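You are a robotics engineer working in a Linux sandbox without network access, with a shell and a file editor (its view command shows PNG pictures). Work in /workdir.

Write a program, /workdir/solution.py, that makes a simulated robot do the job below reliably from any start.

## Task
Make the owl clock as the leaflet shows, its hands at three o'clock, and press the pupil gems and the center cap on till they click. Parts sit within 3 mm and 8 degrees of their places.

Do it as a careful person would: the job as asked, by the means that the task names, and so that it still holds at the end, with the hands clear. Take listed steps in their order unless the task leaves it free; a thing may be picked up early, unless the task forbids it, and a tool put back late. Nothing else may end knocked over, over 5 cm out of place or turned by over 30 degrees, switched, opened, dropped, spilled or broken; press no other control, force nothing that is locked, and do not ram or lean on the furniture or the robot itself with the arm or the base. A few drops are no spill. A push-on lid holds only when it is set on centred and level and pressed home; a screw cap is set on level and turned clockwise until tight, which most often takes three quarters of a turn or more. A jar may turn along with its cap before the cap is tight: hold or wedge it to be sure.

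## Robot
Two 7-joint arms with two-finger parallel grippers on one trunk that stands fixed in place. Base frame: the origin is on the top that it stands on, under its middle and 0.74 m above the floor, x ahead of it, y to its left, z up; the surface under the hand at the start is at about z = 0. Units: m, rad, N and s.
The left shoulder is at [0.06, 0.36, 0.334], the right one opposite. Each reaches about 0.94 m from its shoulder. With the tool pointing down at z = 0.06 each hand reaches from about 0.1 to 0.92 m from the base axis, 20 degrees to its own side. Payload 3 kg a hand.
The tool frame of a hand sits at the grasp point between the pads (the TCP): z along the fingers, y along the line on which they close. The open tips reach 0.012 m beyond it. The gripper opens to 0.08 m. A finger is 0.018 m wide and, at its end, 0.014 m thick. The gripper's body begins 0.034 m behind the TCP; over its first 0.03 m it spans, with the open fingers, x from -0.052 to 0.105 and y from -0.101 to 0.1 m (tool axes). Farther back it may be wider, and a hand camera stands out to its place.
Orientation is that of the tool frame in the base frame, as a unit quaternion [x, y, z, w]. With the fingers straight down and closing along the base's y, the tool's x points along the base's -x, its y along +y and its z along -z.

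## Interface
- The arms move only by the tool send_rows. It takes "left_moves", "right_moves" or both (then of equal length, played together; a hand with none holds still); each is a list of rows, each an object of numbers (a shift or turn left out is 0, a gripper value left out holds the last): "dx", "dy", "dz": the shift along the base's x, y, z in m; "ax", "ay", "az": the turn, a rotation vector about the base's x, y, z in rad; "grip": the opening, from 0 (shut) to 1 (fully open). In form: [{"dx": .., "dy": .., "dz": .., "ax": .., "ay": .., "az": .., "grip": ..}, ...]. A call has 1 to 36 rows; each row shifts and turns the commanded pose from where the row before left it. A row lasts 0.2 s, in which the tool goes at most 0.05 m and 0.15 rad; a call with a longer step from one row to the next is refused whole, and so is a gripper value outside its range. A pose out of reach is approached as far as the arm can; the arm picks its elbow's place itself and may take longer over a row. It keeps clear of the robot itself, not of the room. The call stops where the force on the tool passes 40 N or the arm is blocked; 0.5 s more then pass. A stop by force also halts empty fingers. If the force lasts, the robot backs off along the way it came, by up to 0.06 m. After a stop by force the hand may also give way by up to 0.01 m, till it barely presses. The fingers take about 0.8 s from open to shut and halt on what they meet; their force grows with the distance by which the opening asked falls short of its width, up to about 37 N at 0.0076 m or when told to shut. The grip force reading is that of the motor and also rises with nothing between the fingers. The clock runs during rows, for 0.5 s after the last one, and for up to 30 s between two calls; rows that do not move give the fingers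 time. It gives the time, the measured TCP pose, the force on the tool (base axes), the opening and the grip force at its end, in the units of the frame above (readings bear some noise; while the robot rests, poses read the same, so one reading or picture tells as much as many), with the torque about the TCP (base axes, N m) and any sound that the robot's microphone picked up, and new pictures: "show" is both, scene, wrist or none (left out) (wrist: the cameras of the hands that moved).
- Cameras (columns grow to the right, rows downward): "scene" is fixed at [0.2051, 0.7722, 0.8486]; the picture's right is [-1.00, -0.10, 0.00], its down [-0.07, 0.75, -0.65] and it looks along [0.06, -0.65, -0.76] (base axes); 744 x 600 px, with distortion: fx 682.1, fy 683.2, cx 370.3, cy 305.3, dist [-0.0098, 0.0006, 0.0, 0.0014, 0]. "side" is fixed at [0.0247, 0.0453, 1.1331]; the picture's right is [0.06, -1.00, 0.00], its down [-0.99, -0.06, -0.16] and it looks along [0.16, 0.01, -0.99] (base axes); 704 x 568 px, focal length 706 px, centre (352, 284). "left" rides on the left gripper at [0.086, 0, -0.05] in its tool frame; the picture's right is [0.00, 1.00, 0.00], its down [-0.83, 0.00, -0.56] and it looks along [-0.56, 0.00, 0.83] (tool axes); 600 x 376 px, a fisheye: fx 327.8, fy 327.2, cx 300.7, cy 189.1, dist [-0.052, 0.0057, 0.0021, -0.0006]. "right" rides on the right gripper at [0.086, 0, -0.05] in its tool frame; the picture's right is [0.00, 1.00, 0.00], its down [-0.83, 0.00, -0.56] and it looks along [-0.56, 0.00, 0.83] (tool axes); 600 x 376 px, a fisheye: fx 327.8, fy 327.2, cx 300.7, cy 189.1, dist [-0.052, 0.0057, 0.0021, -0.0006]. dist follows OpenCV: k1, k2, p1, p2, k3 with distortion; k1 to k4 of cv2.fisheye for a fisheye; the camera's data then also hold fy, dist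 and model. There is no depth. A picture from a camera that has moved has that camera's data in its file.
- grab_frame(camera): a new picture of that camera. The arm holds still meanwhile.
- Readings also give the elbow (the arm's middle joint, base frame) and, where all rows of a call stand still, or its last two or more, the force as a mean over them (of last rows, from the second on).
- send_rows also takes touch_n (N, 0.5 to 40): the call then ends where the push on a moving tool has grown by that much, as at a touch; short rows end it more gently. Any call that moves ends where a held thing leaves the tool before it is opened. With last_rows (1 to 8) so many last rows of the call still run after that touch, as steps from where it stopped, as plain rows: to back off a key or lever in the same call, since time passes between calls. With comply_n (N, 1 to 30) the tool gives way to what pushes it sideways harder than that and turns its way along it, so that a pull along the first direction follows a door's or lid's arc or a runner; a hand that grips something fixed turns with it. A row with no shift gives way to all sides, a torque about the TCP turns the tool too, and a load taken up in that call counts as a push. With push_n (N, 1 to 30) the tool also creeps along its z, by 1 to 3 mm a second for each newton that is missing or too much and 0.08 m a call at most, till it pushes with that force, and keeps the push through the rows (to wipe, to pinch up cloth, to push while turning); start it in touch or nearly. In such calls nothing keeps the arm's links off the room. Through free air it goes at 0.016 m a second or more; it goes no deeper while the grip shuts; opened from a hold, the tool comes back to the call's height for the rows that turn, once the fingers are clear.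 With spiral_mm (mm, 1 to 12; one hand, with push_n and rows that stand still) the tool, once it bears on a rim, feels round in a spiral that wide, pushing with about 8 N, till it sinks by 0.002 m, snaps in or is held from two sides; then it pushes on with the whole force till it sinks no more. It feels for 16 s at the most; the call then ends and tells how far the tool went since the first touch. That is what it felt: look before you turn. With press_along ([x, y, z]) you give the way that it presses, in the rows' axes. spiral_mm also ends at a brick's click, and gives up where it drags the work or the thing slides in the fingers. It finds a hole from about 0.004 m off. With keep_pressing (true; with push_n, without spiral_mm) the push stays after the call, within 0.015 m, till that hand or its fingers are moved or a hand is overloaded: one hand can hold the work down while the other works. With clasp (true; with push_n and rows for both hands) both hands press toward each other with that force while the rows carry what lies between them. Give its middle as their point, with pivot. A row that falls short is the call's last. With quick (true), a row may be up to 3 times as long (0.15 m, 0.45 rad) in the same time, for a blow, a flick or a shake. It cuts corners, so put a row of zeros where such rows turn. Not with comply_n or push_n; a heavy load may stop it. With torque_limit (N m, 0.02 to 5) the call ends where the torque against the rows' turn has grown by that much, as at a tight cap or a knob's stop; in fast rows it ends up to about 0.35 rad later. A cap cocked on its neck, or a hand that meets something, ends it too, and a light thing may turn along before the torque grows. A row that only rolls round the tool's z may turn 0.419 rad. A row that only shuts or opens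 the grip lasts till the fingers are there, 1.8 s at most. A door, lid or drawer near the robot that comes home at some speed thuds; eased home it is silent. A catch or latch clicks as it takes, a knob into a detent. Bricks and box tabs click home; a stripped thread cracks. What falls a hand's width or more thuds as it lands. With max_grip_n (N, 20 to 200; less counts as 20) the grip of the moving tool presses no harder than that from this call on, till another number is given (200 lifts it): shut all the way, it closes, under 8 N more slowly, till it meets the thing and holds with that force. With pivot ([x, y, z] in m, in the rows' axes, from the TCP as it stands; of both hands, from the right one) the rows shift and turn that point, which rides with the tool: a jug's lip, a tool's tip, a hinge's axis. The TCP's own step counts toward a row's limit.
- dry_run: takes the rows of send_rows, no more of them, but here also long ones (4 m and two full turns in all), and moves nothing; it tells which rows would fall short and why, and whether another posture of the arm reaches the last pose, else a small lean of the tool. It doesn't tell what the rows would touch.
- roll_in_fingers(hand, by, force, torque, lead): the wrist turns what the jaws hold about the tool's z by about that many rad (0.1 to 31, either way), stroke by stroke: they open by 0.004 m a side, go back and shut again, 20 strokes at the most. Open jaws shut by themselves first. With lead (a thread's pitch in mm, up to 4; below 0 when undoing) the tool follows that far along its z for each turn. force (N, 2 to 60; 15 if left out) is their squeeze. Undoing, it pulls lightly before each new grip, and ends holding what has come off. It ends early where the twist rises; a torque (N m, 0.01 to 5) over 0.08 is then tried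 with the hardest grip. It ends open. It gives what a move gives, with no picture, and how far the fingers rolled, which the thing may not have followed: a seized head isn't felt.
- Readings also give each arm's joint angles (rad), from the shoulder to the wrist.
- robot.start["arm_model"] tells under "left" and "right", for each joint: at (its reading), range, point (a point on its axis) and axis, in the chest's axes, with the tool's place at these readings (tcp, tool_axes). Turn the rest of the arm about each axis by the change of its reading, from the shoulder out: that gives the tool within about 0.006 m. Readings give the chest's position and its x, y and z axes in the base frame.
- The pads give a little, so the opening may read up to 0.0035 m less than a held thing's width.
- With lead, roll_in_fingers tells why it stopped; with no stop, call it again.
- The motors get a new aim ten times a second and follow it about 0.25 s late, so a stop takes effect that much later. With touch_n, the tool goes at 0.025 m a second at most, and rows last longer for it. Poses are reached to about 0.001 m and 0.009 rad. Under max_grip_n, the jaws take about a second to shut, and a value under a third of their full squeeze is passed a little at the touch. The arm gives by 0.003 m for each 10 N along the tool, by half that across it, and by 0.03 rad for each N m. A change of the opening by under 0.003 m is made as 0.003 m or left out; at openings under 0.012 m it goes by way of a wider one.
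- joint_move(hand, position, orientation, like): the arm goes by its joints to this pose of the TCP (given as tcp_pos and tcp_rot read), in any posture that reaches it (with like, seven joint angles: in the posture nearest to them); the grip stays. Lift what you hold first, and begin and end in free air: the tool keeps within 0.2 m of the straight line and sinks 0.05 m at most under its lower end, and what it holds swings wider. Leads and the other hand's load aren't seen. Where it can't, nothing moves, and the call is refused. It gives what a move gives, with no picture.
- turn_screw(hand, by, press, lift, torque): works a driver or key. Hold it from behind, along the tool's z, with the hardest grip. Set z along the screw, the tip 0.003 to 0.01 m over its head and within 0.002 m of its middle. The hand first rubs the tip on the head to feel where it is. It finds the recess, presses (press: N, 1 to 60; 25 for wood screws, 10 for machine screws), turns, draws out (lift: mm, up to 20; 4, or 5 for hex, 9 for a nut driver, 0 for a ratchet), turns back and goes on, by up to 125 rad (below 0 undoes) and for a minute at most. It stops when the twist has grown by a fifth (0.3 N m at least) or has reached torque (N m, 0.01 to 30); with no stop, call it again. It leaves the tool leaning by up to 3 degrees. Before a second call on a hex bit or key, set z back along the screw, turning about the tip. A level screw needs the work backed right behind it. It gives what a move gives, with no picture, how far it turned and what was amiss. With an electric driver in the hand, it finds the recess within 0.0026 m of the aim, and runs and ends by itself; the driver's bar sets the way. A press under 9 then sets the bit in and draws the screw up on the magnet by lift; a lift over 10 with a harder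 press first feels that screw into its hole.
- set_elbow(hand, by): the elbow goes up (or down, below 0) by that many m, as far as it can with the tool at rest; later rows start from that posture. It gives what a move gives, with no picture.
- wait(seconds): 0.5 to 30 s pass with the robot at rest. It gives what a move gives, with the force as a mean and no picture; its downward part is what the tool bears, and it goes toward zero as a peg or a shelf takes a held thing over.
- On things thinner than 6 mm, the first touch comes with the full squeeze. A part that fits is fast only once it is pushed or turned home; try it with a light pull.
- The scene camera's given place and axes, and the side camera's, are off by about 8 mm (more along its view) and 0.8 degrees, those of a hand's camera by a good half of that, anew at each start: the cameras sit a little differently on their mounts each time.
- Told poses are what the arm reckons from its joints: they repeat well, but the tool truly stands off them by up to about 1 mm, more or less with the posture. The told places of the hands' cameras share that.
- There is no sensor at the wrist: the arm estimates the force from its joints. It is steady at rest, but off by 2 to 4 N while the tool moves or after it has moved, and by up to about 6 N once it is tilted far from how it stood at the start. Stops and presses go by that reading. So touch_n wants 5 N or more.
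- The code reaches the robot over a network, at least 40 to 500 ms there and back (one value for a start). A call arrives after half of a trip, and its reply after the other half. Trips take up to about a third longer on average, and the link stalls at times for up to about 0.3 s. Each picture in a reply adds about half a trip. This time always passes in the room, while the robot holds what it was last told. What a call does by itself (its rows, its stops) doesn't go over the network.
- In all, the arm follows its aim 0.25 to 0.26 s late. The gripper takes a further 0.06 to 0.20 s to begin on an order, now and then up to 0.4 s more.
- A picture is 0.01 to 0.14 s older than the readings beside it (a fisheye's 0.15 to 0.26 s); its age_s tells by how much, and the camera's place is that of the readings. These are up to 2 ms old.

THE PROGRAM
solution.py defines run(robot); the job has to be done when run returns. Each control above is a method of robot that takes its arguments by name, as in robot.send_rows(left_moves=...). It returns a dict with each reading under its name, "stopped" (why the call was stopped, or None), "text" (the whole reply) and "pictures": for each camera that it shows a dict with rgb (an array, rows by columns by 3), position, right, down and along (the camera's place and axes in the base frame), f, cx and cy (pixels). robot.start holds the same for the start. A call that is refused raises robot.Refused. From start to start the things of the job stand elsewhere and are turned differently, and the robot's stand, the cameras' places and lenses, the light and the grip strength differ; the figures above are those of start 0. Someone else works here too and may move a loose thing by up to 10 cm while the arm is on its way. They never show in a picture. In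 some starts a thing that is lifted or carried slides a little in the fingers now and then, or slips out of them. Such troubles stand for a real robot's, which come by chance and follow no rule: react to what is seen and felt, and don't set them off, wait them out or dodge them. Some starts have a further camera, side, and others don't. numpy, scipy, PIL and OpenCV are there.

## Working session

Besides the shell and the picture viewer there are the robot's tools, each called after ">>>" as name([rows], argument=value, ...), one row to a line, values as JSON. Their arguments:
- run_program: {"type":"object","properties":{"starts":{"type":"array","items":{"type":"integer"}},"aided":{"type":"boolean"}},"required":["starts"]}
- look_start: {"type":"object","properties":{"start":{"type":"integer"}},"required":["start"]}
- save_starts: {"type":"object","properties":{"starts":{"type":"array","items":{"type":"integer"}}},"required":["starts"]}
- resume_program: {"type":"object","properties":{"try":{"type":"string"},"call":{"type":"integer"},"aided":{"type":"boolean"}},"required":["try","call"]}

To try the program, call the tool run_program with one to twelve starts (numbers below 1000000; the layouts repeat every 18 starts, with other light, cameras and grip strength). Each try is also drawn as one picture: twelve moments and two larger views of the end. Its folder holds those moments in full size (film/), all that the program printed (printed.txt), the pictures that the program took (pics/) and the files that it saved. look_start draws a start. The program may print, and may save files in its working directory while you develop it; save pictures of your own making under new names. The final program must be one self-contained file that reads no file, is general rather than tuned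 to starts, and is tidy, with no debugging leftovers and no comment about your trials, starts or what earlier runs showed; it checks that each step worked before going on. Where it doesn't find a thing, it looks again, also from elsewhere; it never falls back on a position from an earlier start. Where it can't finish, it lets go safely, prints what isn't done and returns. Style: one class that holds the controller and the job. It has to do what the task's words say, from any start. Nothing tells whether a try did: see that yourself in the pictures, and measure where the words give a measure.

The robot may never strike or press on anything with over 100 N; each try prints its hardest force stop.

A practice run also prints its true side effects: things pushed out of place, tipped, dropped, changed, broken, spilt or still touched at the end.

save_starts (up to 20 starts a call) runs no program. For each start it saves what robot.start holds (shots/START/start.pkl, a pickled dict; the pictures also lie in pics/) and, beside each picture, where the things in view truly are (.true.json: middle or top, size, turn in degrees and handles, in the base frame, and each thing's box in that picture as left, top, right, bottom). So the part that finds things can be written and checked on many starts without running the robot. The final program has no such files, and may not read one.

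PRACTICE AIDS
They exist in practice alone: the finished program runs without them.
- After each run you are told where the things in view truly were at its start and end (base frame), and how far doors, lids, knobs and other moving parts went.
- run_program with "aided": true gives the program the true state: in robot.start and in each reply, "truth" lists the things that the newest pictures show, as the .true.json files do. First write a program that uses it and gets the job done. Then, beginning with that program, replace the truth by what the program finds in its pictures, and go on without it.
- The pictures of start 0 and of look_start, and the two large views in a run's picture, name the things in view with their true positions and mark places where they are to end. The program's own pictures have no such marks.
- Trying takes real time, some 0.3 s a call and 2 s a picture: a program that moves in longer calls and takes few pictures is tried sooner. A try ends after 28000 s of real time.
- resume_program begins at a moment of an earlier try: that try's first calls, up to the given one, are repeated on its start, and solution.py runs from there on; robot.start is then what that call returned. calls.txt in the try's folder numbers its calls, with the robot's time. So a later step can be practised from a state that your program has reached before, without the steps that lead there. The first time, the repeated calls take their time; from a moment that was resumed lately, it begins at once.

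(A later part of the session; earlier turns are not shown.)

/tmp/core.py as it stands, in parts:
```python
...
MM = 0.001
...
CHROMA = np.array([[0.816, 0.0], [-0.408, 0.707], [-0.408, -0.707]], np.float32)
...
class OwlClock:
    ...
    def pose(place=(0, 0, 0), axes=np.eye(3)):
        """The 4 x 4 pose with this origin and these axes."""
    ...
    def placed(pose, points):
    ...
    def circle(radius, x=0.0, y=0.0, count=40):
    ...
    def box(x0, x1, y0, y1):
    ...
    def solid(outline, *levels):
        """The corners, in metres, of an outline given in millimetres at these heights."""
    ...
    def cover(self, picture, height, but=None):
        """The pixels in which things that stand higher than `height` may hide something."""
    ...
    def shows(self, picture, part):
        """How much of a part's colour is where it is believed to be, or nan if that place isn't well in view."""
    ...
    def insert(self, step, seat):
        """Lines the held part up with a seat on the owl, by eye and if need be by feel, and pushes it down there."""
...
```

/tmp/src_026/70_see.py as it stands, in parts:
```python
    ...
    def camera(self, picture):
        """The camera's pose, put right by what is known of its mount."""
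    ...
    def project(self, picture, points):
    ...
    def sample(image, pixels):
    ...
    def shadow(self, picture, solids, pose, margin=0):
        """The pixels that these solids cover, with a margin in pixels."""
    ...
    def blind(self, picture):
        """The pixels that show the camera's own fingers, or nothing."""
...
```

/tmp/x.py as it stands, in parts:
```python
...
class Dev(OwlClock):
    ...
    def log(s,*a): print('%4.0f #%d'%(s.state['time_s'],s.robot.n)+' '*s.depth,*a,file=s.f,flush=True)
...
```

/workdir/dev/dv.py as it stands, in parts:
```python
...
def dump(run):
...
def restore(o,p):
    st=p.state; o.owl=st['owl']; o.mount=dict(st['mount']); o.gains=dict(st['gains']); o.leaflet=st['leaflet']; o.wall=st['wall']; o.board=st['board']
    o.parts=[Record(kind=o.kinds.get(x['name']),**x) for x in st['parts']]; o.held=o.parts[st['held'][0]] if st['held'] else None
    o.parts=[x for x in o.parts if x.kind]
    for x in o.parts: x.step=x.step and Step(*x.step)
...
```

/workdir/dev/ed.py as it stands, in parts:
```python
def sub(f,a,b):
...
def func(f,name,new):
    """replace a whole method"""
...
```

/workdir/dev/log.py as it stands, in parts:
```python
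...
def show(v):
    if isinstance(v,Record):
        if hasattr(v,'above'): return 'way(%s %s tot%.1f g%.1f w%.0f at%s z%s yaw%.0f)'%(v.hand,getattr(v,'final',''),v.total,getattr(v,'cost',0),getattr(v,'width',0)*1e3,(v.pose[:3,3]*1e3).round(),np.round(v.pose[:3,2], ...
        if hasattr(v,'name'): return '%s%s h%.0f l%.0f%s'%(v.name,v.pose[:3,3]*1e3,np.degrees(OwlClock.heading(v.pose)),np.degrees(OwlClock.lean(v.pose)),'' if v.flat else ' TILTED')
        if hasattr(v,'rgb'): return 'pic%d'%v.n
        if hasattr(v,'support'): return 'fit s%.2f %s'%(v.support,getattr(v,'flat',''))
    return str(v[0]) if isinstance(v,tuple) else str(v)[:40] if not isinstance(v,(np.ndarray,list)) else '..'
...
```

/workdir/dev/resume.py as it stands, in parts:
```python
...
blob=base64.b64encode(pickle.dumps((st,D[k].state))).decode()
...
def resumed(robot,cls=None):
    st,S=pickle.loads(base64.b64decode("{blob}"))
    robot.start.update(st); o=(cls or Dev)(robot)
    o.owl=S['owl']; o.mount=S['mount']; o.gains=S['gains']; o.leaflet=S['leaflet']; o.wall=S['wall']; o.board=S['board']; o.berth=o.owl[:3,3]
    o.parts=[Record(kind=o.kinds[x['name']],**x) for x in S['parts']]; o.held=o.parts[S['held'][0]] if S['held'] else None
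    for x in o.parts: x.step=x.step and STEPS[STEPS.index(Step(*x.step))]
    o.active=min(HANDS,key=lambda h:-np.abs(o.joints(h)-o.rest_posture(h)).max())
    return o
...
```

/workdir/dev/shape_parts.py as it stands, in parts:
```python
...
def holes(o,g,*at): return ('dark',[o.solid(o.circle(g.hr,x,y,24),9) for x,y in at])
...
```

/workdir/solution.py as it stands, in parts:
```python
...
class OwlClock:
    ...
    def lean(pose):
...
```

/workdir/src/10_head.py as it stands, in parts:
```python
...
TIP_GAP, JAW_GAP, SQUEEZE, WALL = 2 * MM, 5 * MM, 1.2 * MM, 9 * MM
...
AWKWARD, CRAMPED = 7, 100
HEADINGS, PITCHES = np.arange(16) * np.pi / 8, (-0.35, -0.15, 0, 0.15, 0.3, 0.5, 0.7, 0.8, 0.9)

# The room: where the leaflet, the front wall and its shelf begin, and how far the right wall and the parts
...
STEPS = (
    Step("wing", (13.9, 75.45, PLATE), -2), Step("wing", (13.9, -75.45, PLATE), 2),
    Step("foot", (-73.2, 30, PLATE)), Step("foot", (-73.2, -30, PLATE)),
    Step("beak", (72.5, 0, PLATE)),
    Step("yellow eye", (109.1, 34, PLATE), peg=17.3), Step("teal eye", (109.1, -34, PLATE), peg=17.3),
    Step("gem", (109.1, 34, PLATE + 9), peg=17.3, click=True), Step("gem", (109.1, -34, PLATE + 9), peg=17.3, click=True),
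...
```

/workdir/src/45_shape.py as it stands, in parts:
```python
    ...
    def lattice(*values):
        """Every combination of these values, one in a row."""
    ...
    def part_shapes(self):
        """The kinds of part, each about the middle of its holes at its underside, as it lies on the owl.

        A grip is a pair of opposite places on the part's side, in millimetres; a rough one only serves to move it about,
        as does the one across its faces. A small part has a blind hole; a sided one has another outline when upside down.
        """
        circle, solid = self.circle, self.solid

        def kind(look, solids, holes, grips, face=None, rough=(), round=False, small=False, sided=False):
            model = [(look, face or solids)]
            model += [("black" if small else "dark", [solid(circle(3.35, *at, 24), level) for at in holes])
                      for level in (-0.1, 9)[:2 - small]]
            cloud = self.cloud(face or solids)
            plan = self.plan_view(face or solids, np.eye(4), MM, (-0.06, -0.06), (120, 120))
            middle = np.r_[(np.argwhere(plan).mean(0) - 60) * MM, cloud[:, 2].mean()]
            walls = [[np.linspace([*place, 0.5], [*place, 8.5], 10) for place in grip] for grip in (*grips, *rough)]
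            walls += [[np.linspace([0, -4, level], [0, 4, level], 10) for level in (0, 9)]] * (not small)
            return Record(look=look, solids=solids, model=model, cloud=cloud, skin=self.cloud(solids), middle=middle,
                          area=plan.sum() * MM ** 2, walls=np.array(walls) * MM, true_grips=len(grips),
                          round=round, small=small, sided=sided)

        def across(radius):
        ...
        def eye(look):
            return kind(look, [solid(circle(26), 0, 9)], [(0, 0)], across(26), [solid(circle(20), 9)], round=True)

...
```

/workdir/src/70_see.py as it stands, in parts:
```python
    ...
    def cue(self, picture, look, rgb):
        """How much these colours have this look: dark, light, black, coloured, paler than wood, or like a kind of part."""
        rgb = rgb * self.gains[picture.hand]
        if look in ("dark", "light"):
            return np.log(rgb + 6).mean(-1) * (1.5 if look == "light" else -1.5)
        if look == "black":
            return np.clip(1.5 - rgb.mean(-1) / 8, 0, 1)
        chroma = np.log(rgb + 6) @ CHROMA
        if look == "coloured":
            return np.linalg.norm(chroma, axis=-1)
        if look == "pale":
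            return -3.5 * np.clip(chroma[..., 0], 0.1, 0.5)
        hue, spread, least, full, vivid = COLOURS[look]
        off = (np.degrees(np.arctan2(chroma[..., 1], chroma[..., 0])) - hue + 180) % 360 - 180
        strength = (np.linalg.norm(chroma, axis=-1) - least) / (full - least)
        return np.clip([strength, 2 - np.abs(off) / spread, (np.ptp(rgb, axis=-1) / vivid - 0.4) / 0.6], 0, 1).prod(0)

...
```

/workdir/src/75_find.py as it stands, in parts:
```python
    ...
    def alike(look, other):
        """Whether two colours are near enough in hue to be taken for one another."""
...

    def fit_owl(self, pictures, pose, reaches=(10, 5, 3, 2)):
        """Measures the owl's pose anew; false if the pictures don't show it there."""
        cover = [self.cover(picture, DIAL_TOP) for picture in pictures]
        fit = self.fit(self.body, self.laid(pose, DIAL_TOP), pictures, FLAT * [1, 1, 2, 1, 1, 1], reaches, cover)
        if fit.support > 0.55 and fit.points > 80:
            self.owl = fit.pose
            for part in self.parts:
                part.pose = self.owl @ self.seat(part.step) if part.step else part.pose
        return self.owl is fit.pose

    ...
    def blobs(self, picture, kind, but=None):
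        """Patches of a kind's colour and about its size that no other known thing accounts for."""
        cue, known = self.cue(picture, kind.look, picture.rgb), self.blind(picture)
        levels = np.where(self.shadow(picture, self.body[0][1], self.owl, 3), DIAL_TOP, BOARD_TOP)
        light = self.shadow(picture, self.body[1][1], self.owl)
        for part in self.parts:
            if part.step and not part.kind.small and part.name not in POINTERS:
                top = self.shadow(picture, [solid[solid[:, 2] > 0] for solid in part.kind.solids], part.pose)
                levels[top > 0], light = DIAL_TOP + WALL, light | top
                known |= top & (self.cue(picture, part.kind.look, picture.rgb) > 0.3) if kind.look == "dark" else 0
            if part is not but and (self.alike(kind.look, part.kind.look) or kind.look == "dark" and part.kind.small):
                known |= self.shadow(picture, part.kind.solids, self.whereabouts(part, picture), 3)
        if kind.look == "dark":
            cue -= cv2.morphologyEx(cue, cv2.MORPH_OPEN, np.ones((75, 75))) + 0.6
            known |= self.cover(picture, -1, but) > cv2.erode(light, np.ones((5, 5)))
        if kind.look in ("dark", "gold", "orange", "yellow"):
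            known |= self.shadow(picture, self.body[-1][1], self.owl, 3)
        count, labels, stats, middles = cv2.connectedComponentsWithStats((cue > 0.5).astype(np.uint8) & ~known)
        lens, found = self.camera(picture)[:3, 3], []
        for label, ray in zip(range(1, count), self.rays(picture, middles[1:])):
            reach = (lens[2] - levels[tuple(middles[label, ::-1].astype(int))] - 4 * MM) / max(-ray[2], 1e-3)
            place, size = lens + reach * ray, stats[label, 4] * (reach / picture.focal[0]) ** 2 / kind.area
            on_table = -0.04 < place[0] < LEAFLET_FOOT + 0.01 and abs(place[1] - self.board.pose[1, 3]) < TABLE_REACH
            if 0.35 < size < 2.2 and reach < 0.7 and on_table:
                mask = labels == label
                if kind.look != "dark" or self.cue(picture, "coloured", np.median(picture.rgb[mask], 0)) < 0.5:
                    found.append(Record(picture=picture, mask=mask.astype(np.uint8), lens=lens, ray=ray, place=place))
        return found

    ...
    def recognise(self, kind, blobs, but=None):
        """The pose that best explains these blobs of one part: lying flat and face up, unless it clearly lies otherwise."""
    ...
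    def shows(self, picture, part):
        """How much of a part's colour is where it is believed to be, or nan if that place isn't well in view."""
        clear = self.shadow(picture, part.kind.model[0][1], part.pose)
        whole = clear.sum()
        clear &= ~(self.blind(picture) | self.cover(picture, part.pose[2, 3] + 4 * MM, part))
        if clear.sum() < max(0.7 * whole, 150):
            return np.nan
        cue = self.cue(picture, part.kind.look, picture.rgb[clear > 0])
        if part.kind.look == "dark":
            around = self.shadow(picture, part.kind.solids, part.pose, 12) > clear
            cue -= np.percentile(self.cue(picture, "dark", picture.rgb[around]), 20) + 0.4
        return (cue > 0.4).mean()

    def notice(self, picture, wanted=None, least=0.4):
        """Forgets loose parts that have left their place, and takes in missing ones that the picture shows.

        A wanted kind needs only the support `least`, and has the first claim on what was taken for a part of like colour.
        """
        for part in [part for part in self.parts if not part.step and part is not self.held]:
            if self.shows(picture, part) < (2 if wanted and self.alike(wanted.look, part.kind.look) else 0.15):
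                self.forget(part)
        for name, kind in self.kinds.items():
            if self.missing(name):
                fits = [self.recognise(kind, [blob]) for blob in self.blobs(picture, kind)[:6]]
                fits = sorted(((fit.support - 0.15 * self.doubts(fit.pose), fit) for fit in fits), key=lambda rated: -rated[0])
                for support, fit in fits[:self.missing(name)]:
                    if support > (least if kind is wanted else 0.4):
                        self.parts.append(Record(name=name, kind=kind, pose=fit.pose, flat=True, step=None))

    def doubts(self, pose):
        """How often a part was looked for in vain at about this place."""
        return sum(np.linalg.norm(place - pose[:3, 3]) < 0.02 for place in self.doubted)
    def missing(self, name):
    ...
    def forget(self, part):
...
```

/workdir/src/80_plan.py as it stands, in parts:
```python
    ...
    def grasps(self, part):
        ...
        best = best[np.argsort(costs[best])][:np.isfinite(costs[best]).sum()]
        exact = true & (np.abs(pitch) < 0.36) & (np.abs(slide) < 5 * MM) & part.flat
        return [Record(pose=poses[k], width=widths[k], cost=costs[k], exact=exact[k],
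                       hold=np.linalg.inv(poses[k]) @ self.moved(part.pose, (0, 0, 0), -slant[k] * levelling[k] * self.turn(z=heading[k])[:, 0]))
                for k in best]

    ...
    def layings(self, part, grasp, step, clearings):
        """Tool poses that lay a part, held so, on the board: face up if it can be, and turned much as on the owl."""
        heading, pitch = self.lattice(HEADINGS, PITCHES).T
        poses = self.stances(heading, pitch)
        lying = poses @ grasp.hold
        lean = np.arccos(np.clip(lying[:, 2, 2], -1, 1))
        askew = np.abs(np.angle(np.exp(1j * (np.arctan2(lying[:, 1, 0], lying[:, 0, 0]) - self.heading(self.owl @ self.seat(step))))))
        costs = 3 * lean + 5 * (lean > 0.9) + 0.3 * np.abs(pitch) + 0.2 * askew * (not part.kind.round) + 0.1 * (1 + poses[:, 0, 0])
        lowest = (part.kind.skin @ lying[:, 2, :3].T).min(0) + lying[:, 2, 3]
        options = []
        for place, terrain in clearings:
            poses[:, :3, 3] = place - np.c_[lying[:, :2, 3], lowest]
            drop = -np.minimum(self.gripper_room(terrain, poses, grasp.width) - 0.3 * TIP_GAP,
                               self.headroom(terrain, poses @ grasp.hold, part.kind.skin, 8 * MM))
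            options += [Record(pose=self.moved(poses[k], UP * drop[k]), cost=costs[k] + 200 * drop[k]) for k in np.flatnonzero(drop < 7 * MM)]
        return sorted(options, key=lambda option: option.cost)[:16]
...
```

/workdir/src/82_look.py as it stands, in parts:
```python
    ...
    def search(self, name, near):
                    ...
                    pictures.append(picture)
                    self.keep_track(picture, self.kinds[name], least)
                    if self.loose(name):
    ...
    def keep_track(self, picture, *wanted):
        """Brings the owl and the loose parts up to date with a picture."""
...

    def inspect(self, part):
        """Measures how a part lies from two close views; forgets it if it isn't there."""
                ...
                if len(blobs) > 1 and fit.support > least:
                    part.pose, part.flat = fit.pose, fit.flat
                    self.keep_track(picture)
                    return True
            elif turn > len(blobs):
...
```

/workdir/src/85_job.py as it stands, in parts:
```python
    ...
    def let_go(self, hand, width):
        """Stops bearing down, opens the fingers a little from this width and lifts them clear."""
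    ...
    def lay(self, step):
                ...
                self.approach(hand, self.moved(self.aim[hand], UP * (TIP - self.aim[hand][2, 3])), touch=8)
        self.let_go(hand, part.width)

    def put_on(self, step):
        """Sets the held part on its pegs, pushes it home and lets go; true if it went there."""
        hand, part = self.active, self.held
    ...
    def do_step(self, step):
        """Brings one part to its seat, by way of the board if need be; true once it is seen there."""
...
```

View /tmp/v/a.png

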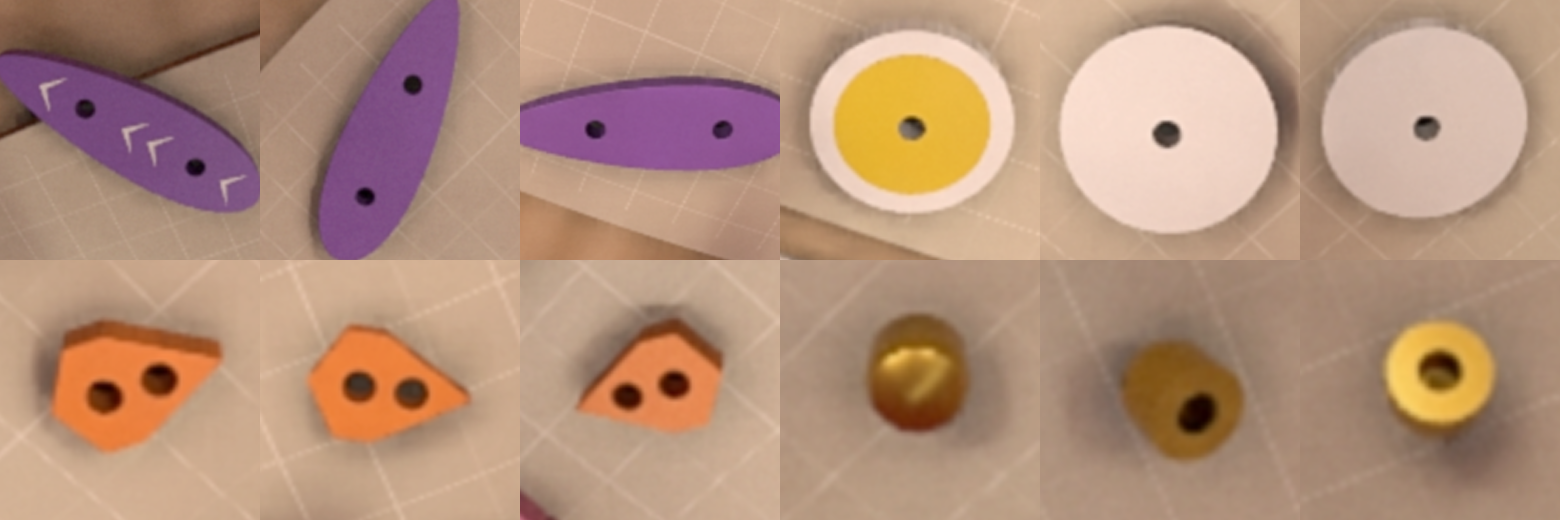

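```bash
cd /workdir && cat > /tmp/t5.py <<'E'
import sys,glob; sys.path.insert(0,'/workdir/dev')
from dv import *
for run in ['039_start123']+[r.split('/')[-1] for r in sorted(glob.glob('/workdir/runs/034_*'))+sorted(glob.glob('/workdir/runs/026_*'))]:
    try: o,D=dump(run)
    except Exception as e: continue
    W=[];E=[]
    for p in D:
        if p.by!='look' or p.state['board'] is None: continue
        restore(o,p)
        for part in o.parts:
            if part is o.held or np.linalg.norm(o.camera(p)[:3,3]-part.pose[:3,3])>0.26: continue
            hid=o.blind(p)|o.cover(p,part.pose[2,3]+4*MM,part)
            if part.name=='wing' and o.shows(p,part)>0.8:
                m=o.shadow(p,[o.solid(o.box(-14,14,-7,7),9)],part.pose)>0
                if m.sum()>100 and not hid[m].any():
                    g=p.rgb[m][:,1]+6; W.append(np.percentile(g,96)/np.median(g))
            if 'eye' in part.name and not part.step and o.shows(p,part)>0.8:
                ring=o.sample(p.rgb,o.project(p,o.placed(part.pose,o.solid(o.circle(23),9)))[None])[0]*o.gains[p.hand]
                out=o.sample(p.rgb,o.project(p,o.placed(part.pose,o.solid(o.circle(40),0)))[None])[0]*o.gains[p.hand]
                a,b=np.median(ring,0),np.median(out,0)
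                E.append([*(np.log(a+6)@CHROMA),*(np.log(b+6)@CHROMA),a.mean()/b.mean(),a.mean()/np.median(p.rgb)])
    print(run,'wing',np.round(np.percentile(W,[0,10,50]),2),len(W),'eye',np.round(np.median(E,0),2) if E else '',np.round(np.min(E,0)[-2:],2) if E else '')
o,D=dump('039_start123'); restore(o,D[47])
for k in (14,15):
    p=D[k]; a=np.median(o.sample(p.rgb,o.project(p,np.array([0.393,-0.132,0.018])+o.solid(o.circle(15),0))[None])[0],0)*o.gains[p.hand]; print(np.log(a+6)@CHROMA,a.mean()/np.median(p.rgb))
for k in (6,7):
    p=D[k]; m=o.shadow(p,[o.solid(o.circle(8),0)],o.pose([0.278,-0.199,0.018]))>0; g=p.rgb[m][:,1]+6; print(np.percentile(g,96)/np.median(g))
E
python3 /tmp/t5.py; sed -n 76,175p src/70_see.py
```

```text
039_start123 wing [1.03 1.03 1.69] 10 eye [0.01 0.01 0.11 0.09 1.31 1.48] [1.26 1.18]
034_start118 wing [1.88 2.01 2.22] 24 eye [0.02 0.01 0.1  0.08 1.32 1.43] [1.22 1.2 ]
034_start119 wing [1.53 1.75 2.16] 25 eye [ 0.03 -0.    0.12  0.08  1.28  1.43] [1.21 1.26]
034_start120 wing [1.6  1.93 2.11] 47 eye [0.02 0.02 0.11 0.09 1.33 1.55] [1.22 0.96]
034_start123 wing [1.92 1.97 2.19] 10 eye [-0.    0.    0.1   0.09  1.33  1.8 ] [1.31 1.28]
034_start125 wing [2.02 2.09 2.27] 27 eye [-0.    0.01  0.1   0.09  1.32  1.53] [0.61 0.41]
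034_start126 wing [1.68 1.92 2.22] 24 eye [ 0.01 -0.    0.1   0.09   nan  1.43] [nan  0.]
034_start131 wing [1.73 1.82 2.11] 23 eye [-0.02 -0.02  0.09  0.07  1.31  1.54] [1.28 1.38]
034_start132 wing [1.69 1.95 2.2 ] 25 eye [ 0.01 -0.    0.11  0.08  1.28  1.41] [1.25 1.21]
034_start134 wing [1.73 1.98 2.22] 36 eye [ 0.   -0.    0.1   0.09   nan  1.43] [nan  0.]
026_start109 wing [1.68 1.86 2.1 ] 24 eye [-0.   -0.01  0.11  0.07   nan  1.41] [nan  0.]
026_start110 wing [1.67 1.93 2.1 ] 25 eye [ 0.01 -0.    0.1   0.08   nan  1.39] [nan  0.]
026_start111 wing [1.8  2.09 2.25] 22 eye [ 0.   -0.01  0.1   0.08  1.3   1.53] [1.28 1.4 ]
026_start112 wing [1.66 1.91 2.18] 25 eye [-0.    0.01  0.11  0.09  1.28  1.34] [0. 0.]
026_start113 wing [1.67 1.84 2.11] 25 eye [0.01 0.01 0.1  0.09 1.34 1.77] [1.26 1.31]
026_start114 wing [1.99 2.03 2.24] 19 eye [0.01 0.   0.11 0.09 1.3  1.39] [1.23 1.17]
026_start115 wing [1.71 1.94 2.17] 29 eye [0.01 0.   0.11 0.08 1.33 1.44] [1.29 1.15]
026_start116 wing [1.75 2.01 2.37] 39 eye [ 0.   -0.    0.1   0.07  1.42  1.43] [1.18 1.11]
026_start117 wing [1.71 1.92 2.2 ] 24 eye [0.02 0.   0.11 0.09 1.31 1.54] [1.1 1.2]
[0.01 0.  ] 1.7078881
[0.02 0.01] 1.4844934
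1.0307692
1.028169

    def blind(self, picture):
        """The pixels that show the camera's own fingers, or nothing."""
        return self.shadow(picture, self.fingers(picture.opening), picture.tool, 4) | picture.rim

    def contour(self, picture, model, pose, blind):
        """Points on the visible outlines of a model's layers, with their outward normals; a flat layer under 0 faces down."""
        facing = self.camera(picture)[:3, 3] - pose[:3, 3]
        facing = pose[:3, 2] @ facing / np.linalg.norm(facing)
        for look, solids in model[::-1]:
            if np.ptp(solids[0][:, 2]) == 0 and (facing < 0.3 if solids[0][0, 2] >= 0 else facing > -0.6):
                continue
            points, normals = [], []
            for corners, pixels in self.hulls(picture, solids, pose):
                sides = np.roll(pixels, -1, 0) - pixels
                length = np.linalg.norm(sides, axis=1)
                ends = np.cumsum(length)
                along = np.linspace(0, ends[-1], int(ends[-1] / max(2.0, ends[-1] / 120)) + 2)[1:-1]
                side = np.searchsorted(ends, along)
                share = ((ends[side] - along) / length[side])[:, None]
                points.append(share * corners[side] + (1 - share) * corners[(side + 1) % len(corners)])
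                normals.append(sides[side, ::-1] * [1, -1] / length[side, None])
            points, normals = np.vstack(points), np.vstack(normals)
            if len(points):
                pixels, own = self.project(picture, points), self.shadow(picture, solids, pose)
                clear = self.sample(1 - blind, pixels[None])[0] > self.sample(own, (pixels + 2.5 * normals)[None])[0]
                if clear.any():
                    yield look, points[clear], normals[clear], pixels[clear]
            blind = blind | self.shadow(picture, solids, pose, 2)

    def edges(self, picture, model, pose, reach, blind):
        """For each outline point: its place, its normal, and where along that the edge is seen (or nan)."""
        steps = np.arange(-reach - 1.5, reach + 2, 0.5)
        found = [np.zeros((0, 6))]
        for look, points, normals, pixels in self.contour(picture, model, pose, blind):
            profile = self.sample(picture.rgb, pixels[:, None] + steps[:, None] * normals[:, None])
            cue = self.cue(picture, look, profile)
            if look in COLOURS and abs(pose[2, 2]) < 0.82:
                shade = self.cue(picture, "dark", profile)
                cue = np.maximum(cue, np.clip(1.5 * (shade - shade.min(1, keepdims=True)) - 0.5, 0, 0.9))
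            slope = np.linalg.norm(profile[:, 2:] - profile[:, :-2], axis=2)
            before, peak, after = slope[:, 1:-3], slope[:, 2:-2], slope[:, 3:-1]
            rise = cue[:, :-6] - cue[:, 6:]
            score = np.where((peak >= before) & (peak > after) & (rise > 0.25), rise * np.sqrt(peak), 0)
            best = np.arange(len(score)), (score / (1 + (steps[3:-3] / reach) ** 2)).argmax(1)
            shift = steps[3:-3][best[1]] + 0.25 * (before - after)[best] / np.minimum((before + after - 2 * peak)[best], -1e-6)
            found.append(np.c_[points, normals, np.where(score[best] > 0, shift + (pixels * normals).sum(1), np.nan)])
        found = np.vstack(found)
        return found[:, :3], found[:, 3:5], found[:, 5]

    def fit(self, model, pose, pictures, slack, reaches=(10, 5, 3, 2), cover=None, axes=np.eye(3), apparent=None):
        """Moves a model till its outlines lie on the pictures' edges.

        `slack` is how far it may be off, along and about `axes`; `cover` gives for each picture the pixels that other
        things hide. With `apparent`, the place where each picture seems to show it, the camera's mount is fitted too.
        Returns the pose, the share of the outline that is borne out (in all, and in each picture), the number of points
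        that are, and by how many pixels each point misses its edge.
        """
        start, count, calibrate = pose, len(pictures), apparent is not None
        frame = np.kron(np.eye(2), axes)
        stiffness = np.diag(np.r_[np.zeros(6), (MOUNT_SLACK if calibrate else np.full(6, 1e-7)) ** -2.0,
                                  np.tile([(0.3 * MM) ** -2] * 3 + [0.2 ** -2], count)])
        stiffness[:6, :6] = frame @ np.diag(np.asarray(slack, float) ** -2) @ frame.T
        extra = np.zeros((count, 4))
        extra[:, :3] = apparent - pose[:3, 3] if calibrate else 0
        hidden = [self.blind(picture) | (cover[k] if cover else 0) for k, picture in enumerate(pictures)]
        for reach in reaches:
            seen = []
            for k, picture in enumerate(pictures):
                shifted = self.moved(pose, extra[k, :3])
                points, normals, edge = self.edges(picture, model, shifted, reach, hidden[k])
                seen.append((self.placed(np.linalg.inv(shifted), points), normals, edge))
            for _ in range(3):
                mount = self.mount[pictures[0].hand]
                curvature = stiffness.copy()
                pull = -stiffness @ np.r_[self.offset(start, pose), mount * calibrate, extra.ravel()]
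                misses = []
                for k, (picture, (points, normals, edge)) in enumerate(zip(pictures, seen)):
                    points, camera = self.placed(pose, points) + extra[k, :3], self.camera(picture)
                    along = (self.project(picture, points + 1e-5 * np.eye(4, 3)[:, None]) * normals).sum(2)
                    gradient, miss = (along[:3] - along[3]).T / 1e-5, np.nan_to_num(edge - along[3] - extra[k, 3], nan=1e3)
                    slope = np.zeros((len(points), len(pull)))
                    slope[:, :12] = np.c_[gradient, np.cross(points - pose[:3, 3], gradient), -gradient @ picture.told[:3, :3],
                                          -np.cross(points - camera[:3, 3], gradient) @ picture.told[:3, :3]]
                    slope[:, 12 + 4 * k:16 + 4 * k] = np.c_[gradient, np.ones(len(points))]
                    weight = 2 / (1 + (miss / (0.4 * reach)) ** 2) ** 2
                    curvature += slope.T * weight @ slope
                    pull += slope.T @ (weight * miss)
                    misses.append(miss)
                step = np.linalg.solve(curvature, pull)
                pose, extra = self.moved(pose, step[:3], step[3:6]), extra + step[12:].reshape(count, 4)
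                self.mount[pictures[0].hand] = mount + step[6:12] * calibrate
        shares = [(np.abs(miss) < 1).sum() / max(len(miss), 1) for miss in misses]
        misses = np.abs(np.concatenate(misses))
        return Record(pose=pose, support=(misses < 1).sum() / max(len(misses), 1), shares=shares, points=(misses < 1).sum(), misses=misses)/tmp/t5.py:21: RuntimeWarning: invalid value encountered in scalar divide
  E.append([*(np.log(a+6)@CHROMA),*(np.log(b+6)@CHROMA),a.mean()/b.mean(),a.mean()/np.median(p.rgb)])
```

```bash
cd /workdir && python3 - <<'E'
import sys; sys.path.insert(0,'dev')
from ed import *
sub('10_head.py','''HEADINGS, PITCHES = np.arange(16) * np.pi / 8, (-0.35, -0.15, 0, 0.15, 0.3, 0.5, 0.7, 0.8, 0.9)
''','''HEADINGS = np.arange(16) * np.pi / 8
PITCHES, FLIPPING_PITCHES = (-0.35, -0.15, 0, 0.15, 0.3, 0.5, 0.7, 0.8, 0.9), (-1.05, -1.15, -1.25)
''')
sub('45_shape.py','''        def kind(look, solids, holes, grips, face=None, rough=(), round=False, small=False, sided=False):''','''        def kind(look, solids, holes, grips, face=None, rough=(), back=None, round=False, small=False, sided=False):''')
sub('45_shape.py','round=round, small=small, sided=sided)','back=back, round=round, small=small, sided=sided)')
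sub('45_shape.py','''            return kind(look, [solid(circle(26), 0, 9)], [(0, 0)], across(26), [solid(circle(20), 9)], round=True)''','''            disc = [solid(circle(26), 0, 9)], [(0, 0)], across(26)
            return kind(look, *disc, [solid(circle(20), 9)], back=kind("white", *disc, round=True), round=True)''')
sub('45_shape.py','''A small part has a blind hole; a sided one has another outline when upside down.
''','''A small part has a blind hole; a sided one has another outline when upside down;
        one with a back then has another colour.
''')
sub('70_see.py','"""How much these colours have this look: dark, light, black, coloured, paler than wood, or like a kind of part."""','"""How much these colours have this look: dark, light, black, white, coloured, paler than wood, or a part\'s."""')
sub('70_see.py','''        if look == "pale":''','''        if look == "white":
            return np.clip(2 - np.linalg.norm(chroma, axis=-1) / 0.04, 0, 1) * (rgb.mean(-1) > picture.rgb.mean())
        if look == "pale":''')
sub('75_find.py','''            if part is not but and (self.alike(kind.look, part.kind.look) or kind.look == "dark" and part.kind.small):
                known |=''','''            alike = self.alike(kind.look, part.kind.look) or kind.look == "white" or kind.look == "dark" and part.kind.small
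            if alike and part is not but:
                known |=''')
sub('75_find.py','''        if kind.look in ("dark", "gold", "orange", "yellow"):
            known |= self.shadow(picture, self.body[-1][1], self.owl, 3)
''','''        if kind.look in ("dark", "gold", "orange", "yellow", "white"):
            known |= self.shadow(picture, self.body[1 if kind.look == "white" else -1][1], self.owl, 3)
''')
func('75_find.py','notice','''    def notice(self, picture, wanted=None, least=0.4):
        """Forgets loose parts that have left their place, and takes in missing ones that the picture shows.

        A wanted part needs only the support `least`, has the first claim on what was taken for a part of like colour,
        and is also looked for by its back.
        """
        sought = [(name, kind, least if name == wanted else 0.4) for name, kind in self.kinds.items()]
        sought += [(name, kind.back, 0.6) for name, kind in self.kinds.items() if name == wanted and kind.back]
        for part in [part for part in self.parts if not part.step and part is not self.held]:
            if self.shows(picture, part) < (2 if wanted and self.alike(self.kinds[wanted].look, part.kind.look) else 0.15):
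                self.forget(part)
        for name, kind, needed in sought:
            if self.missing(name):
                fits = [self.recognise(kind, [blob]) for blob in self.blobs(picture, kind)[:6]]
                fits = sorted(((fit.support - 0.15 * self.doubts(fit.pose), fit) for fit in fits), key=lambda rated: -rated[0])
                self.parts += [Record(name=name, kind=kind, pose=fit.pose, flat=True, face_down=False, step=None)
                               for support, fit in fits[:self.missing(name)] if support > needed]
''')
sub('82_look.py','self.keep_track(picture, self.kinds[name], least)','self.keep_track(picture, name, least)')
sub('82_look.py','''                    part.pose, part.flat = fit.pose, fit.flat
''','''                    part.pose, part.flat = fit.pose, fit.flat
                    part.face_down = self.shows_back(part, [blob.picture for blob in blobs[-2:]])
''')
sub('82_look.py','''    def inspect(self, part):''','''    def shows_back(self, part, pictures):
        """Whether these pictures show a disc's white back, or a wing without the white marks between its holes."""
        contrasts = []
        for picture in pictures if part.name == "wing" and self.lean(part.pose) < 0.6 else []:
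            middle = self.shadow(picture, [self.solid(self.box(-14, 14, -7, 7), 9)], part.pose)
            green = picture.rgb[middle > self.hidden(picture, part), 1] + 6
            if len(green) > max(0.8 * middle.sum(), 100):
                contrasts.append(np.percentile(green, 96) / np.median(green))
        return part.kind.look == "white" or max(contrasts, default=np.inf) < 1.25

    def inspect(self, part):''')
sub('75_find.py','''        clear &= ~(self.blind(picture) | self.cover(picture, part.pose[2, 3] + 4 * MM, part))
''','''        clear &= ~self.hidden(picture, part)
''')
sub('75_find.py','''    def fit_owl(self''','''    def hidden(self, picture, part):
        return self.blind(picture) | self.cover(picture, part.pose[2, 3] + 4 * MM, part)

    def fit_owl(self''')
sub('80_plan.py','''& (np.abs(slide) < 5 * MM) & part.flat
''','''& (np.abs(slide) < 5 * MM) & (part.flat and not part.face_down)
''')
sub('80_plan.py','''        """Tool poses that lay a part, held so, on the board: face up if it can be, and turned much as on the owl."""
        heading, pitch = self.lattice(HEADINGS, PITCHES).T
''','''        """Tool poses that lay a part, held so, on the board: face up if it can be, and turned much as on the owl.

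        A flat part that was face down is let go on edge, as low as the camera allows, so that it tips over.
        """
        heading, pitch = self.lattice(HEADINGS, FLIPPING_PITCHES if part.face_down else PITCHES).T
''')
sub('80_plan.py','np.clip(lying[:, 2, 2], -1, 1))','np.clip(lying[:, 2, 2] * (-1 if part.face_down else 1), -1, 1))')
sub('80_plan.py','''        costs = 3 * lean + 5 * (lean > 0.9) + 0.3 * np.abs(pitch) + 0.2 * askew * (not part.kind.round) + 0.1 * (1 + poses[:, 0, 0])
''','''        costs = 3 * lean + 5 * (lean > 0.9) + 0.3 * np.abs(pitch) + 0.2 * askew * (not part.kind.round) + 0.1 * (1 + poses[:, 0, 0])
        margin, most = (8 * MM, 90 * MM * (lean < 1.2)) if part.face_down else (0.3 * TIP_GAP, 7 * MM)
''')
sub('80_plan.py','grasp.width) - 0.3 * TIP_GAP,','grasp.width) - margin,')
sub('80_plan.py','np.flatnonzero(drop < 7 * MM)]','np.flatnonzero(drop < most)]')
sub('85_job.py','''        self.let_go(hand, part.width)

    def put_on''','''        self.let_go(hand, part.width)
        part.kind = self.kinds[part.name]

    def put_on''')
E
sed -i "s/o.parts=\[Record(kind=o.kinds\[x\['name'\]\],\*\*x) for x in S\['parts'\]\]/o.parts=[Record(kind=o.kinds[x['name']],**{{'face_down':False,**x}}) for x in S['parts']]/" dev/resume.py
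sed -i "s/o.parts=\[Record(kind=o.kinds.get(x\['name'\]),\*\*x)/o.parts=[Record(kind=o.kinds.get(x['name']),**{'face_down':False,**x})/" dev/dv.py
sed -i "s/'' if v.flat else ' TILTED')/('' if v.flat else ' TILTED')+' FACEDOWN'*bool(v.face_down))/" dev/log.py
cat > /tmp/exp_flip2.py <<'E'
def work(d):
    d.parts=[p for p in d.parts if p.name!='hour hand']
    for k in (1,5,11):
        step=STEPS[k]
        if k==11:
            d.put_on=lambda step: print('cap ready') or 1/0
        print(step.name,d.do_step(step))
E
python3 dev/resume.py 039_start123 47 /tmp/exp_flip2.py; grep -c . solution.py; tail -3 runs/039_start123/calls.txt | cut -c1-150
```

```text
1425
301 430.6 s joint_move
302 431.7 s wait
303 431.8 s grab_frame
```

>>> resume_program(try="039_start123", call=303, aided=true)

```text
start 123: the program ran to its end; ended at 1096 s after 495 calls; force stops 1, the hardest at 40 N; side effects: oc cap is still touched; picture: runs/040_start123/film.png
truly, at the start (base frame, m): owl clock body middle [0.325, 0.08, 0.036], turned -90.0 degrees; owl wing middle [0.42, 0.359, 0.014], turned -17.0 degrees; yellow eye disc middle [0.442, -0.082, 0.014], turned -137.0 degrees; owl foot middle [0.253, 0.346, 0.014], turned -94.0 degrees; owl wing middle [0.402, -0.236, 0.014], turned 37.0 degrees; teal eye disc middle [0.373, 0.219, 0.014], turned -72.0 degrees; owl foot middle [0.047, 0.22, 0.005], turned 69.0 degrees; owl beak middle [0.357, -0.064, 0.014], turned -115.0 degrees; hour hand middle [0.236, -0.07, 0.014], turned -90.0 degrees; minute hand middle [0.166, -0.1, 0.014], turned 134.0 degrees; pupil gem middle [0.284, 0.23, 0.016], turned 180.0 degrees; pupil gem middle [0.31, 0.28, 0.016], turned -90.0 degrees; center cap middle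 [0.32, -0.125, 0.016], turned -90.0 degrees; owl clock leaflet middle [0.603, 0.07, 0.133], turned -90.0 degrees
truly, at the end (base frame, m): owl clock body middle [0.324, 0.08, 0.036], turned -90.0 degrees; owl wing middle [0.299, 0.156, 0.039], turned -92.0 degrees; yellow eye disc middle [0.399, 0.115, 0.039], turned -86.0 degrees; owl foot middle [0.253, 0.346, 0.014], turned -94.0 degrees; owl wing middle [0.368, -0.092, 0.014], turned -88.0 degrees; teal eye disc middle [0.373, 0.219, 0.014], turned -72.0 degrees; owl foot middle [0.047, 0.22, 0.005], turned 69.0 degrees; owl beak middle [0.257, 0.299, 0.018], turned 68.0 degrees; hour hand middle [0.214, -0.162, 0.014], turned -21.0 degrees; minute hand middle [0.167, -0.1, 0.014], turned 134.0 degrees; pupil gem middle [0.407, 0.331, 0.016], turned -4.0 degrees; pupil gem middle [0.31, 0.28, 0.016], turned -90.0 degrees; center cap middle [0.278, -0.123, 0.107], turned 151.0 degrees; beige project board middle [0.325, 0.08, 0.005], turned -90.0 degrees; owl clock leaflet middle [0.603, 0.07, 0.133], turned -90.0 degrees
wing False
yellow eye True
cap ready
Traceback (most recent call last):
  File "solution.py", line 1580, in run
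    try: work(d)
         ~~~~^^^
  File "solution.py", line 1589, in work
    print(step.name,d.do_step(step))
                    ~~~~~~~~~^^^^^^
  File "solution.py", line 1550, in f
    s.depth+=1; r=base(s,*a,**k); s.depth-=1
                  ~~~~^^^^^^^^^^
  File "solution.py", line 1456, in do_step
    if picked and grasp.final and self.put_on(step):
                                  ~~~~~~~~~~~^^^^^^
  File "solution.py", line 1588, in <lambda>
    d.put_on=lambda step: print('cap ready') or 1/0
                                                ~^~
ZeroDivisionError: division by zero
```

```bash
cd /workdir && grep -E "PLAN|PICK|LAY|INSPECT|SEARCH|FORGET|REPLY|DO_STEP|PUT_ON|REACH|MAKE_ROOM.*True" runs/040_start123/log.txt | sed -e 's/  */ /g' | cut -c1-170 | head -90
```

```text
 436 #6 INSPECT wing[ 286.9 -196.8 8.6] h21 l0 FACEDOWN -> True
 436 #6 PLAN wing[ 286.9 -196.8 8.6] h21 l0 FACEDOWN -> way(left False tot3.3 g3.2 w30 at[ 316. -186. 27.] z[-0.67, -0.26, -0.7] yaw21)
 458 #24 PICK wing[ 287. -196.6 8.7] h21 l0 FACEDOWN -> False
 466 #31 INSPECT wing[ 259.3 -202.2 8.8] h14 l0 FACEDOWN -> True
 466 #31 PLAN wing[ 259.3 -202.2 8.8] h14 l0 FACEDOWN -> way(left False tot2.3 g2.2 w33 at[ 270. -200. 27.] z[-0.69, -0.18, -0.7] yaw14)
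 484 #47 PICK wing[ 259.3 -202.2 8.7] h15 l0 FACEDOWN -> True
 494 #52 REPLY send_rows stopped in row 5 (left hand): the force on the tool changed by as much as was asked; the c 
 501 #55 LAY wing -> None
 512 #63 INSPECT wing[ 365.9 -153.3 15.6] h-72 l23 TILTED -> True
 512 #63 PLAN wing[ 365.9 -153.3 15.6] h-72 l23 TILTED -> None
 520 #69 INSPECT wing[ 366.2 -153.3 15.8] h-72 l23 TILTED -> True
 520 #69 PLAN wing[ 366.2 -153.3 15.8] h-72 l23 TILTED -> way(left False tot3.5 g3.4 w29 at[ 357. -140. 31.] z[0.24, 0.07, -0.97] yaw-73)
 538 #85 PICK wing[ 366.7 -154. 15.4] h-72 l23 TILTED -> True
 549 #94 LAY wing -> None
 557 #101 INSPECT wing[370.9 -91.7 8.7] h2 l0 -> True
 557 #101 PLAN wing[370.9 -91.7 8.7] h2 l0 -> way(left True tot0.1 g0.0 w33 at[379. -91. 23.] z[0.0, 0.0, -1.0] yaw2)
 567 #110 REPLY send_rows stopped in row 2 (left hand): the force on the tool changed by as much as was asked; the c 
 569 #110 PICK wing[371.2 -91.5 8.6] h2 l0 -> False
 578 #117 INSPECT wing[370.9 -91.7 8.6] h2 l0 -> True
 578 #117 PLAN wing[370.9 -91.7 8.6] h2 l0 -> way(left True tot0.1 g0.0 w33 at[379. -91. 23.] z[0.0, 0.0, -1.0] yaw-178)
 588 #126 REPLY send_rows stopped in row 2 (left hand): the force on the tool changed by as much as was asked; the c 
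 590 #126 PICK wing[370.5 -91.8 8.6] h2 l0 -> False
 599 #133 INSPECT wing[370.8 -91.7 8.6] h2 l0 -> True
 599 #133 PLAN wing[370.8 -91.7 8.6] h2 l0 -> way(right True tot0.0 g0.0 w33 at[379. -91. 23.] z[0.0, 0.0, -1.0] yaw2)
 615 #145 REPLY send_rows stopped in row 2 (right hand): the force on the tool changed by as much as was asked; the 
 617 #145 PICK wing[371.6 -90.5 8.5] h2 l0 -> False
 626 #152 INSPECT wing[371.6 -90.7 8.5] h2 l0 -> True
 626 #152 PLAN wing[371.6 -90.7 8.5] h2 l0 -> way(right True tot0.6 g0.5 w33 at[380. -90. 23.] z[0.0, 0.0, -1.0] yaw-178)
 635 #161 REPLY send_rows stopped in row 2 (right hand): the force on the tool changed by as much as was asked; the 
 637 #161 PICK wing[371.7 -90.5 8.4] h2 l0 -> False
 646 #168 INSPECT wing[371.8 -90.6 8.6] h2 l0 -> True
 646 #168 PLAN wing[371.8 -90.6 8.6] h2 l0 -> way(left True tot1.5 g1.4 w33 at[380. -90. 25.] z[-0.3, -0.01, -0.96] yaw2)
 662 #180 REPLY send_rows stopped in row 2 (left hand): the force on the tool changed by as much as was asked; the c 
 664 #180 PICK wing[371. -91.6 8.7] h2 l0 -> False
 673 #187 INSPECT wing[371. -91.9 8.7] h2 l0 -> True
 673 #187 PLAN wing[371. -91.9 8.7] h2 l0 -> way(right True tot1.6 g1.4 w33 at[380. -92. 25.] z[-0.3, -0.01, -0.96] yaw2)
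 692 #200 REPLY send_rows stopped in row 2 (right hand): the force on the tool changed by as much as was asked; the 
 694 #200 PICK wing[371.7 -90.7 8.7] h2 l0 -> False
 703 #207 INSPECT wing[371.8 -90.7 8.7] h2 l0 -> True
 703 #207 PLAN wing[371.8 -90.7 8.7] h2 l0 -> way(left True tot1.6 g1.4 w33 at[379. -90. 25.] z[0.3, 0.01, -0.96] yaw-178)
 719 #219 REPLY send_rows stopped in row 2 (left hand): the force on the tool changed by as much as was asked; the c 
 721 #219 PICK wing[370.5 -91.5 8.6] h2 l0 -> False
 731 #226 INSPECT wing[370.8 -91.8 8.5] h2 l0 -> True
 731 #226 PLAN wing[370.8 -91.8 8.5] h2 l0 -> way(right True tot2.5 g1.9 w33 at[378. -92. 25.] z[0.3, 0.01, -0.96] yaw-178)
 749 #239 REPLY send_rows stopped in row 2 (right hand): the force on the tool changed by as much as was asked; the 
 751 #239 PICK wing[371.7 -90.6 8.7] h2 l0 -> False
 762 #247 INSPECT wing[371.9 -90.8 8.6] h2 l0 -> True
 762 #247 PLAN wing[371.9 -90.8 8.6] h2 l0 -> way(right True tot3.0 g0.0 w33 at[380. -90. 23.] z[0.0, 0.0, -1.0] yaw2)
 772 #256 REPLY send_rows stopped in row 2 (right hand): the force on the tool changed by as much as was asked; the 
 774 #256 PICK wing[371.6 -90.8 8.5] h2 l0 -> False
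 782 #263 INSPECT wing[371.7 -90.7 8.6] h2 l0 -> True
 782 #263 PLAN wing[371.7 -90.7 8.6] h2 l0 -> way(right True tot3.1 g0.0 w33 at[380. -90. 23.] z[0.0, 0.0, -1.0] yaw-178)
 792 #272 REPLY send_rows stopped in row 2 (right hand): the force on the tool passed its limit at 40 N (the reading 
 794 #272 PICK wing[371.5 -90.6 8.3] h2 l0 -> False
 803 #279 INSPECT wing[372. -90.4 8.6] h2 l0 -> True
 803 #279 PLAN wing[372. -90.4 8.6] h2 l0 -> way(left True tot3.1 g0.0 w33 at[380. -90. 23.] z[0.0, 0.0, -1.0] yaw2)
 820 #291 REPLY send_rows stopped in row 2 (left hand): the force on the tool changed by as much as was asked; the c 
 822 #291 PICK wing[371.4 -91.6 8.7] h2 l0 -> False
 831 #298 INSPECT wing[371.1 -91.9 8.8] h2 l0 -> True
 831 #298 PLAN wing[371.1 -91.9 8.8] h2 l0 -> way(left True tot3.1 g0.0 w33 at[379. -92. 23.] z[0.0, 0.0, -1.0] yaw-178)
 841 #307 REPLY send_rows stopped in row 2 (left hand): the force on the tool changed by as much as was asked; the c 
 843 #307 PICK wing[370.5 -91.7 8.6] h2 l0 -> False
 851 #314 INSPECT wing[370.7 -91.7 8.7] h2 l0 -> True
 851 #314 PLAN wing[370.7 -91.7 8.7] h2 l0 -> way(left True tot3.7 g2.0 w33 at[379. -91. 25.] z[-0.34, -0.01, -0.94] yaw-178)
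 861 #323 REPLY send_rows stopped in row 2 (left hand): the force on the tool changed by as much as was asked; the c 
 863 #323 PICK wing[370. -91.9 8.8] h2 l0 -> False
 872 #330 INSPECT wing[370.7 -91.7 8.8] h2 l0 -> True
 872 #330 PLAN wing[370.7 -91.7 8.8] h2 l0 -> way(right True tot3.7 g2.0 w33 at[379. -91. 26.] z[-0.34, -0.01, -0.94] yaw-178)
 888 #342 REPLY send_rows stopped in row 2 (right hand): the force on the tool changed by as much as was asked; the 
 890 #342 PICK wing[371.8 -90.8 8.3] h2 l0 -> False
 899 #349 INSPECT wing[371.9 -90.4 8.5] h2 l0 -> True
 899 #349 PLAN wing[371.9 -90.4 8.5] h2 l0 -> way(right True tot5.1 g2.0 w33 at[377. -90. 26.] z[-0.3, -0.01, -0.96] yaw2)
 909 #358 REPLY send_rows stopped in row 2 (right hand): the force on the tool changed by as much as was asked; the 
 911 #358 PICK wing[371.8 -90.8 8.6] h2 l0 -> False
 920 #365 INSPECT wing[371.8 -90.6 8.4] h2 l0 -> True
 920 #365 PLAN wing[371.8 -90.6 8.4] h2 l0 -> way(left True tot5.0 g1.9 w33 at[380. -90. 25.] z[-0.3, -0.01, -0.96] yaw2)
 939 #377 REPLY send_rows stopped in row 2 (left hand): the force on the tool changed by as much as was asked; the c 
 941 #377 PICK wing[371.1 -91.8 8.7] h2 l0 -> False
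 941 #377 DO_STEP wing -> False
 946 #381 FORGET beak[255.5 280.4 8.7] h-120 l0 -> None
 946 #381 FORGET cap[ 272.4 -117.8 9.2] h-133 l0 -> None
 946 #381 FORGET hour hand[ 209.1 -170.8 9. ] h69 l0 -> None
 949 #384 FORGET hour hand[ 208.2 -171. 8.9] h69 l0 -> None
 949 #384 FORGET cap[ 276.8 -125.1 9. ] h73 l0 -> None
 953 #387 SEARCH yellow eye -> None
 964 #393 INSPECT yellow eye[ 392.2 -136.1 9.2] h-143 l0 FACEDOWN -> True
 964 #393 PLAN yellow eye[ 392.2 -136.1 9.2] h-143 l0 FACEDOWN -> way(left False tot2.5 g2.3 w52 at[ 392. -140. 26.] z[0.1, 0.78, -0.62] yaw-98)
 989 #415 PICK yellow eye[ 392.2 -136.4 9.5] h-143 l0 FACEDOWN -> True
1005 #427 LAY yellow eye -> None
1018 #433 INSPECT yellow eye[342.9 378. 9.2] h1 l0 -> True
```

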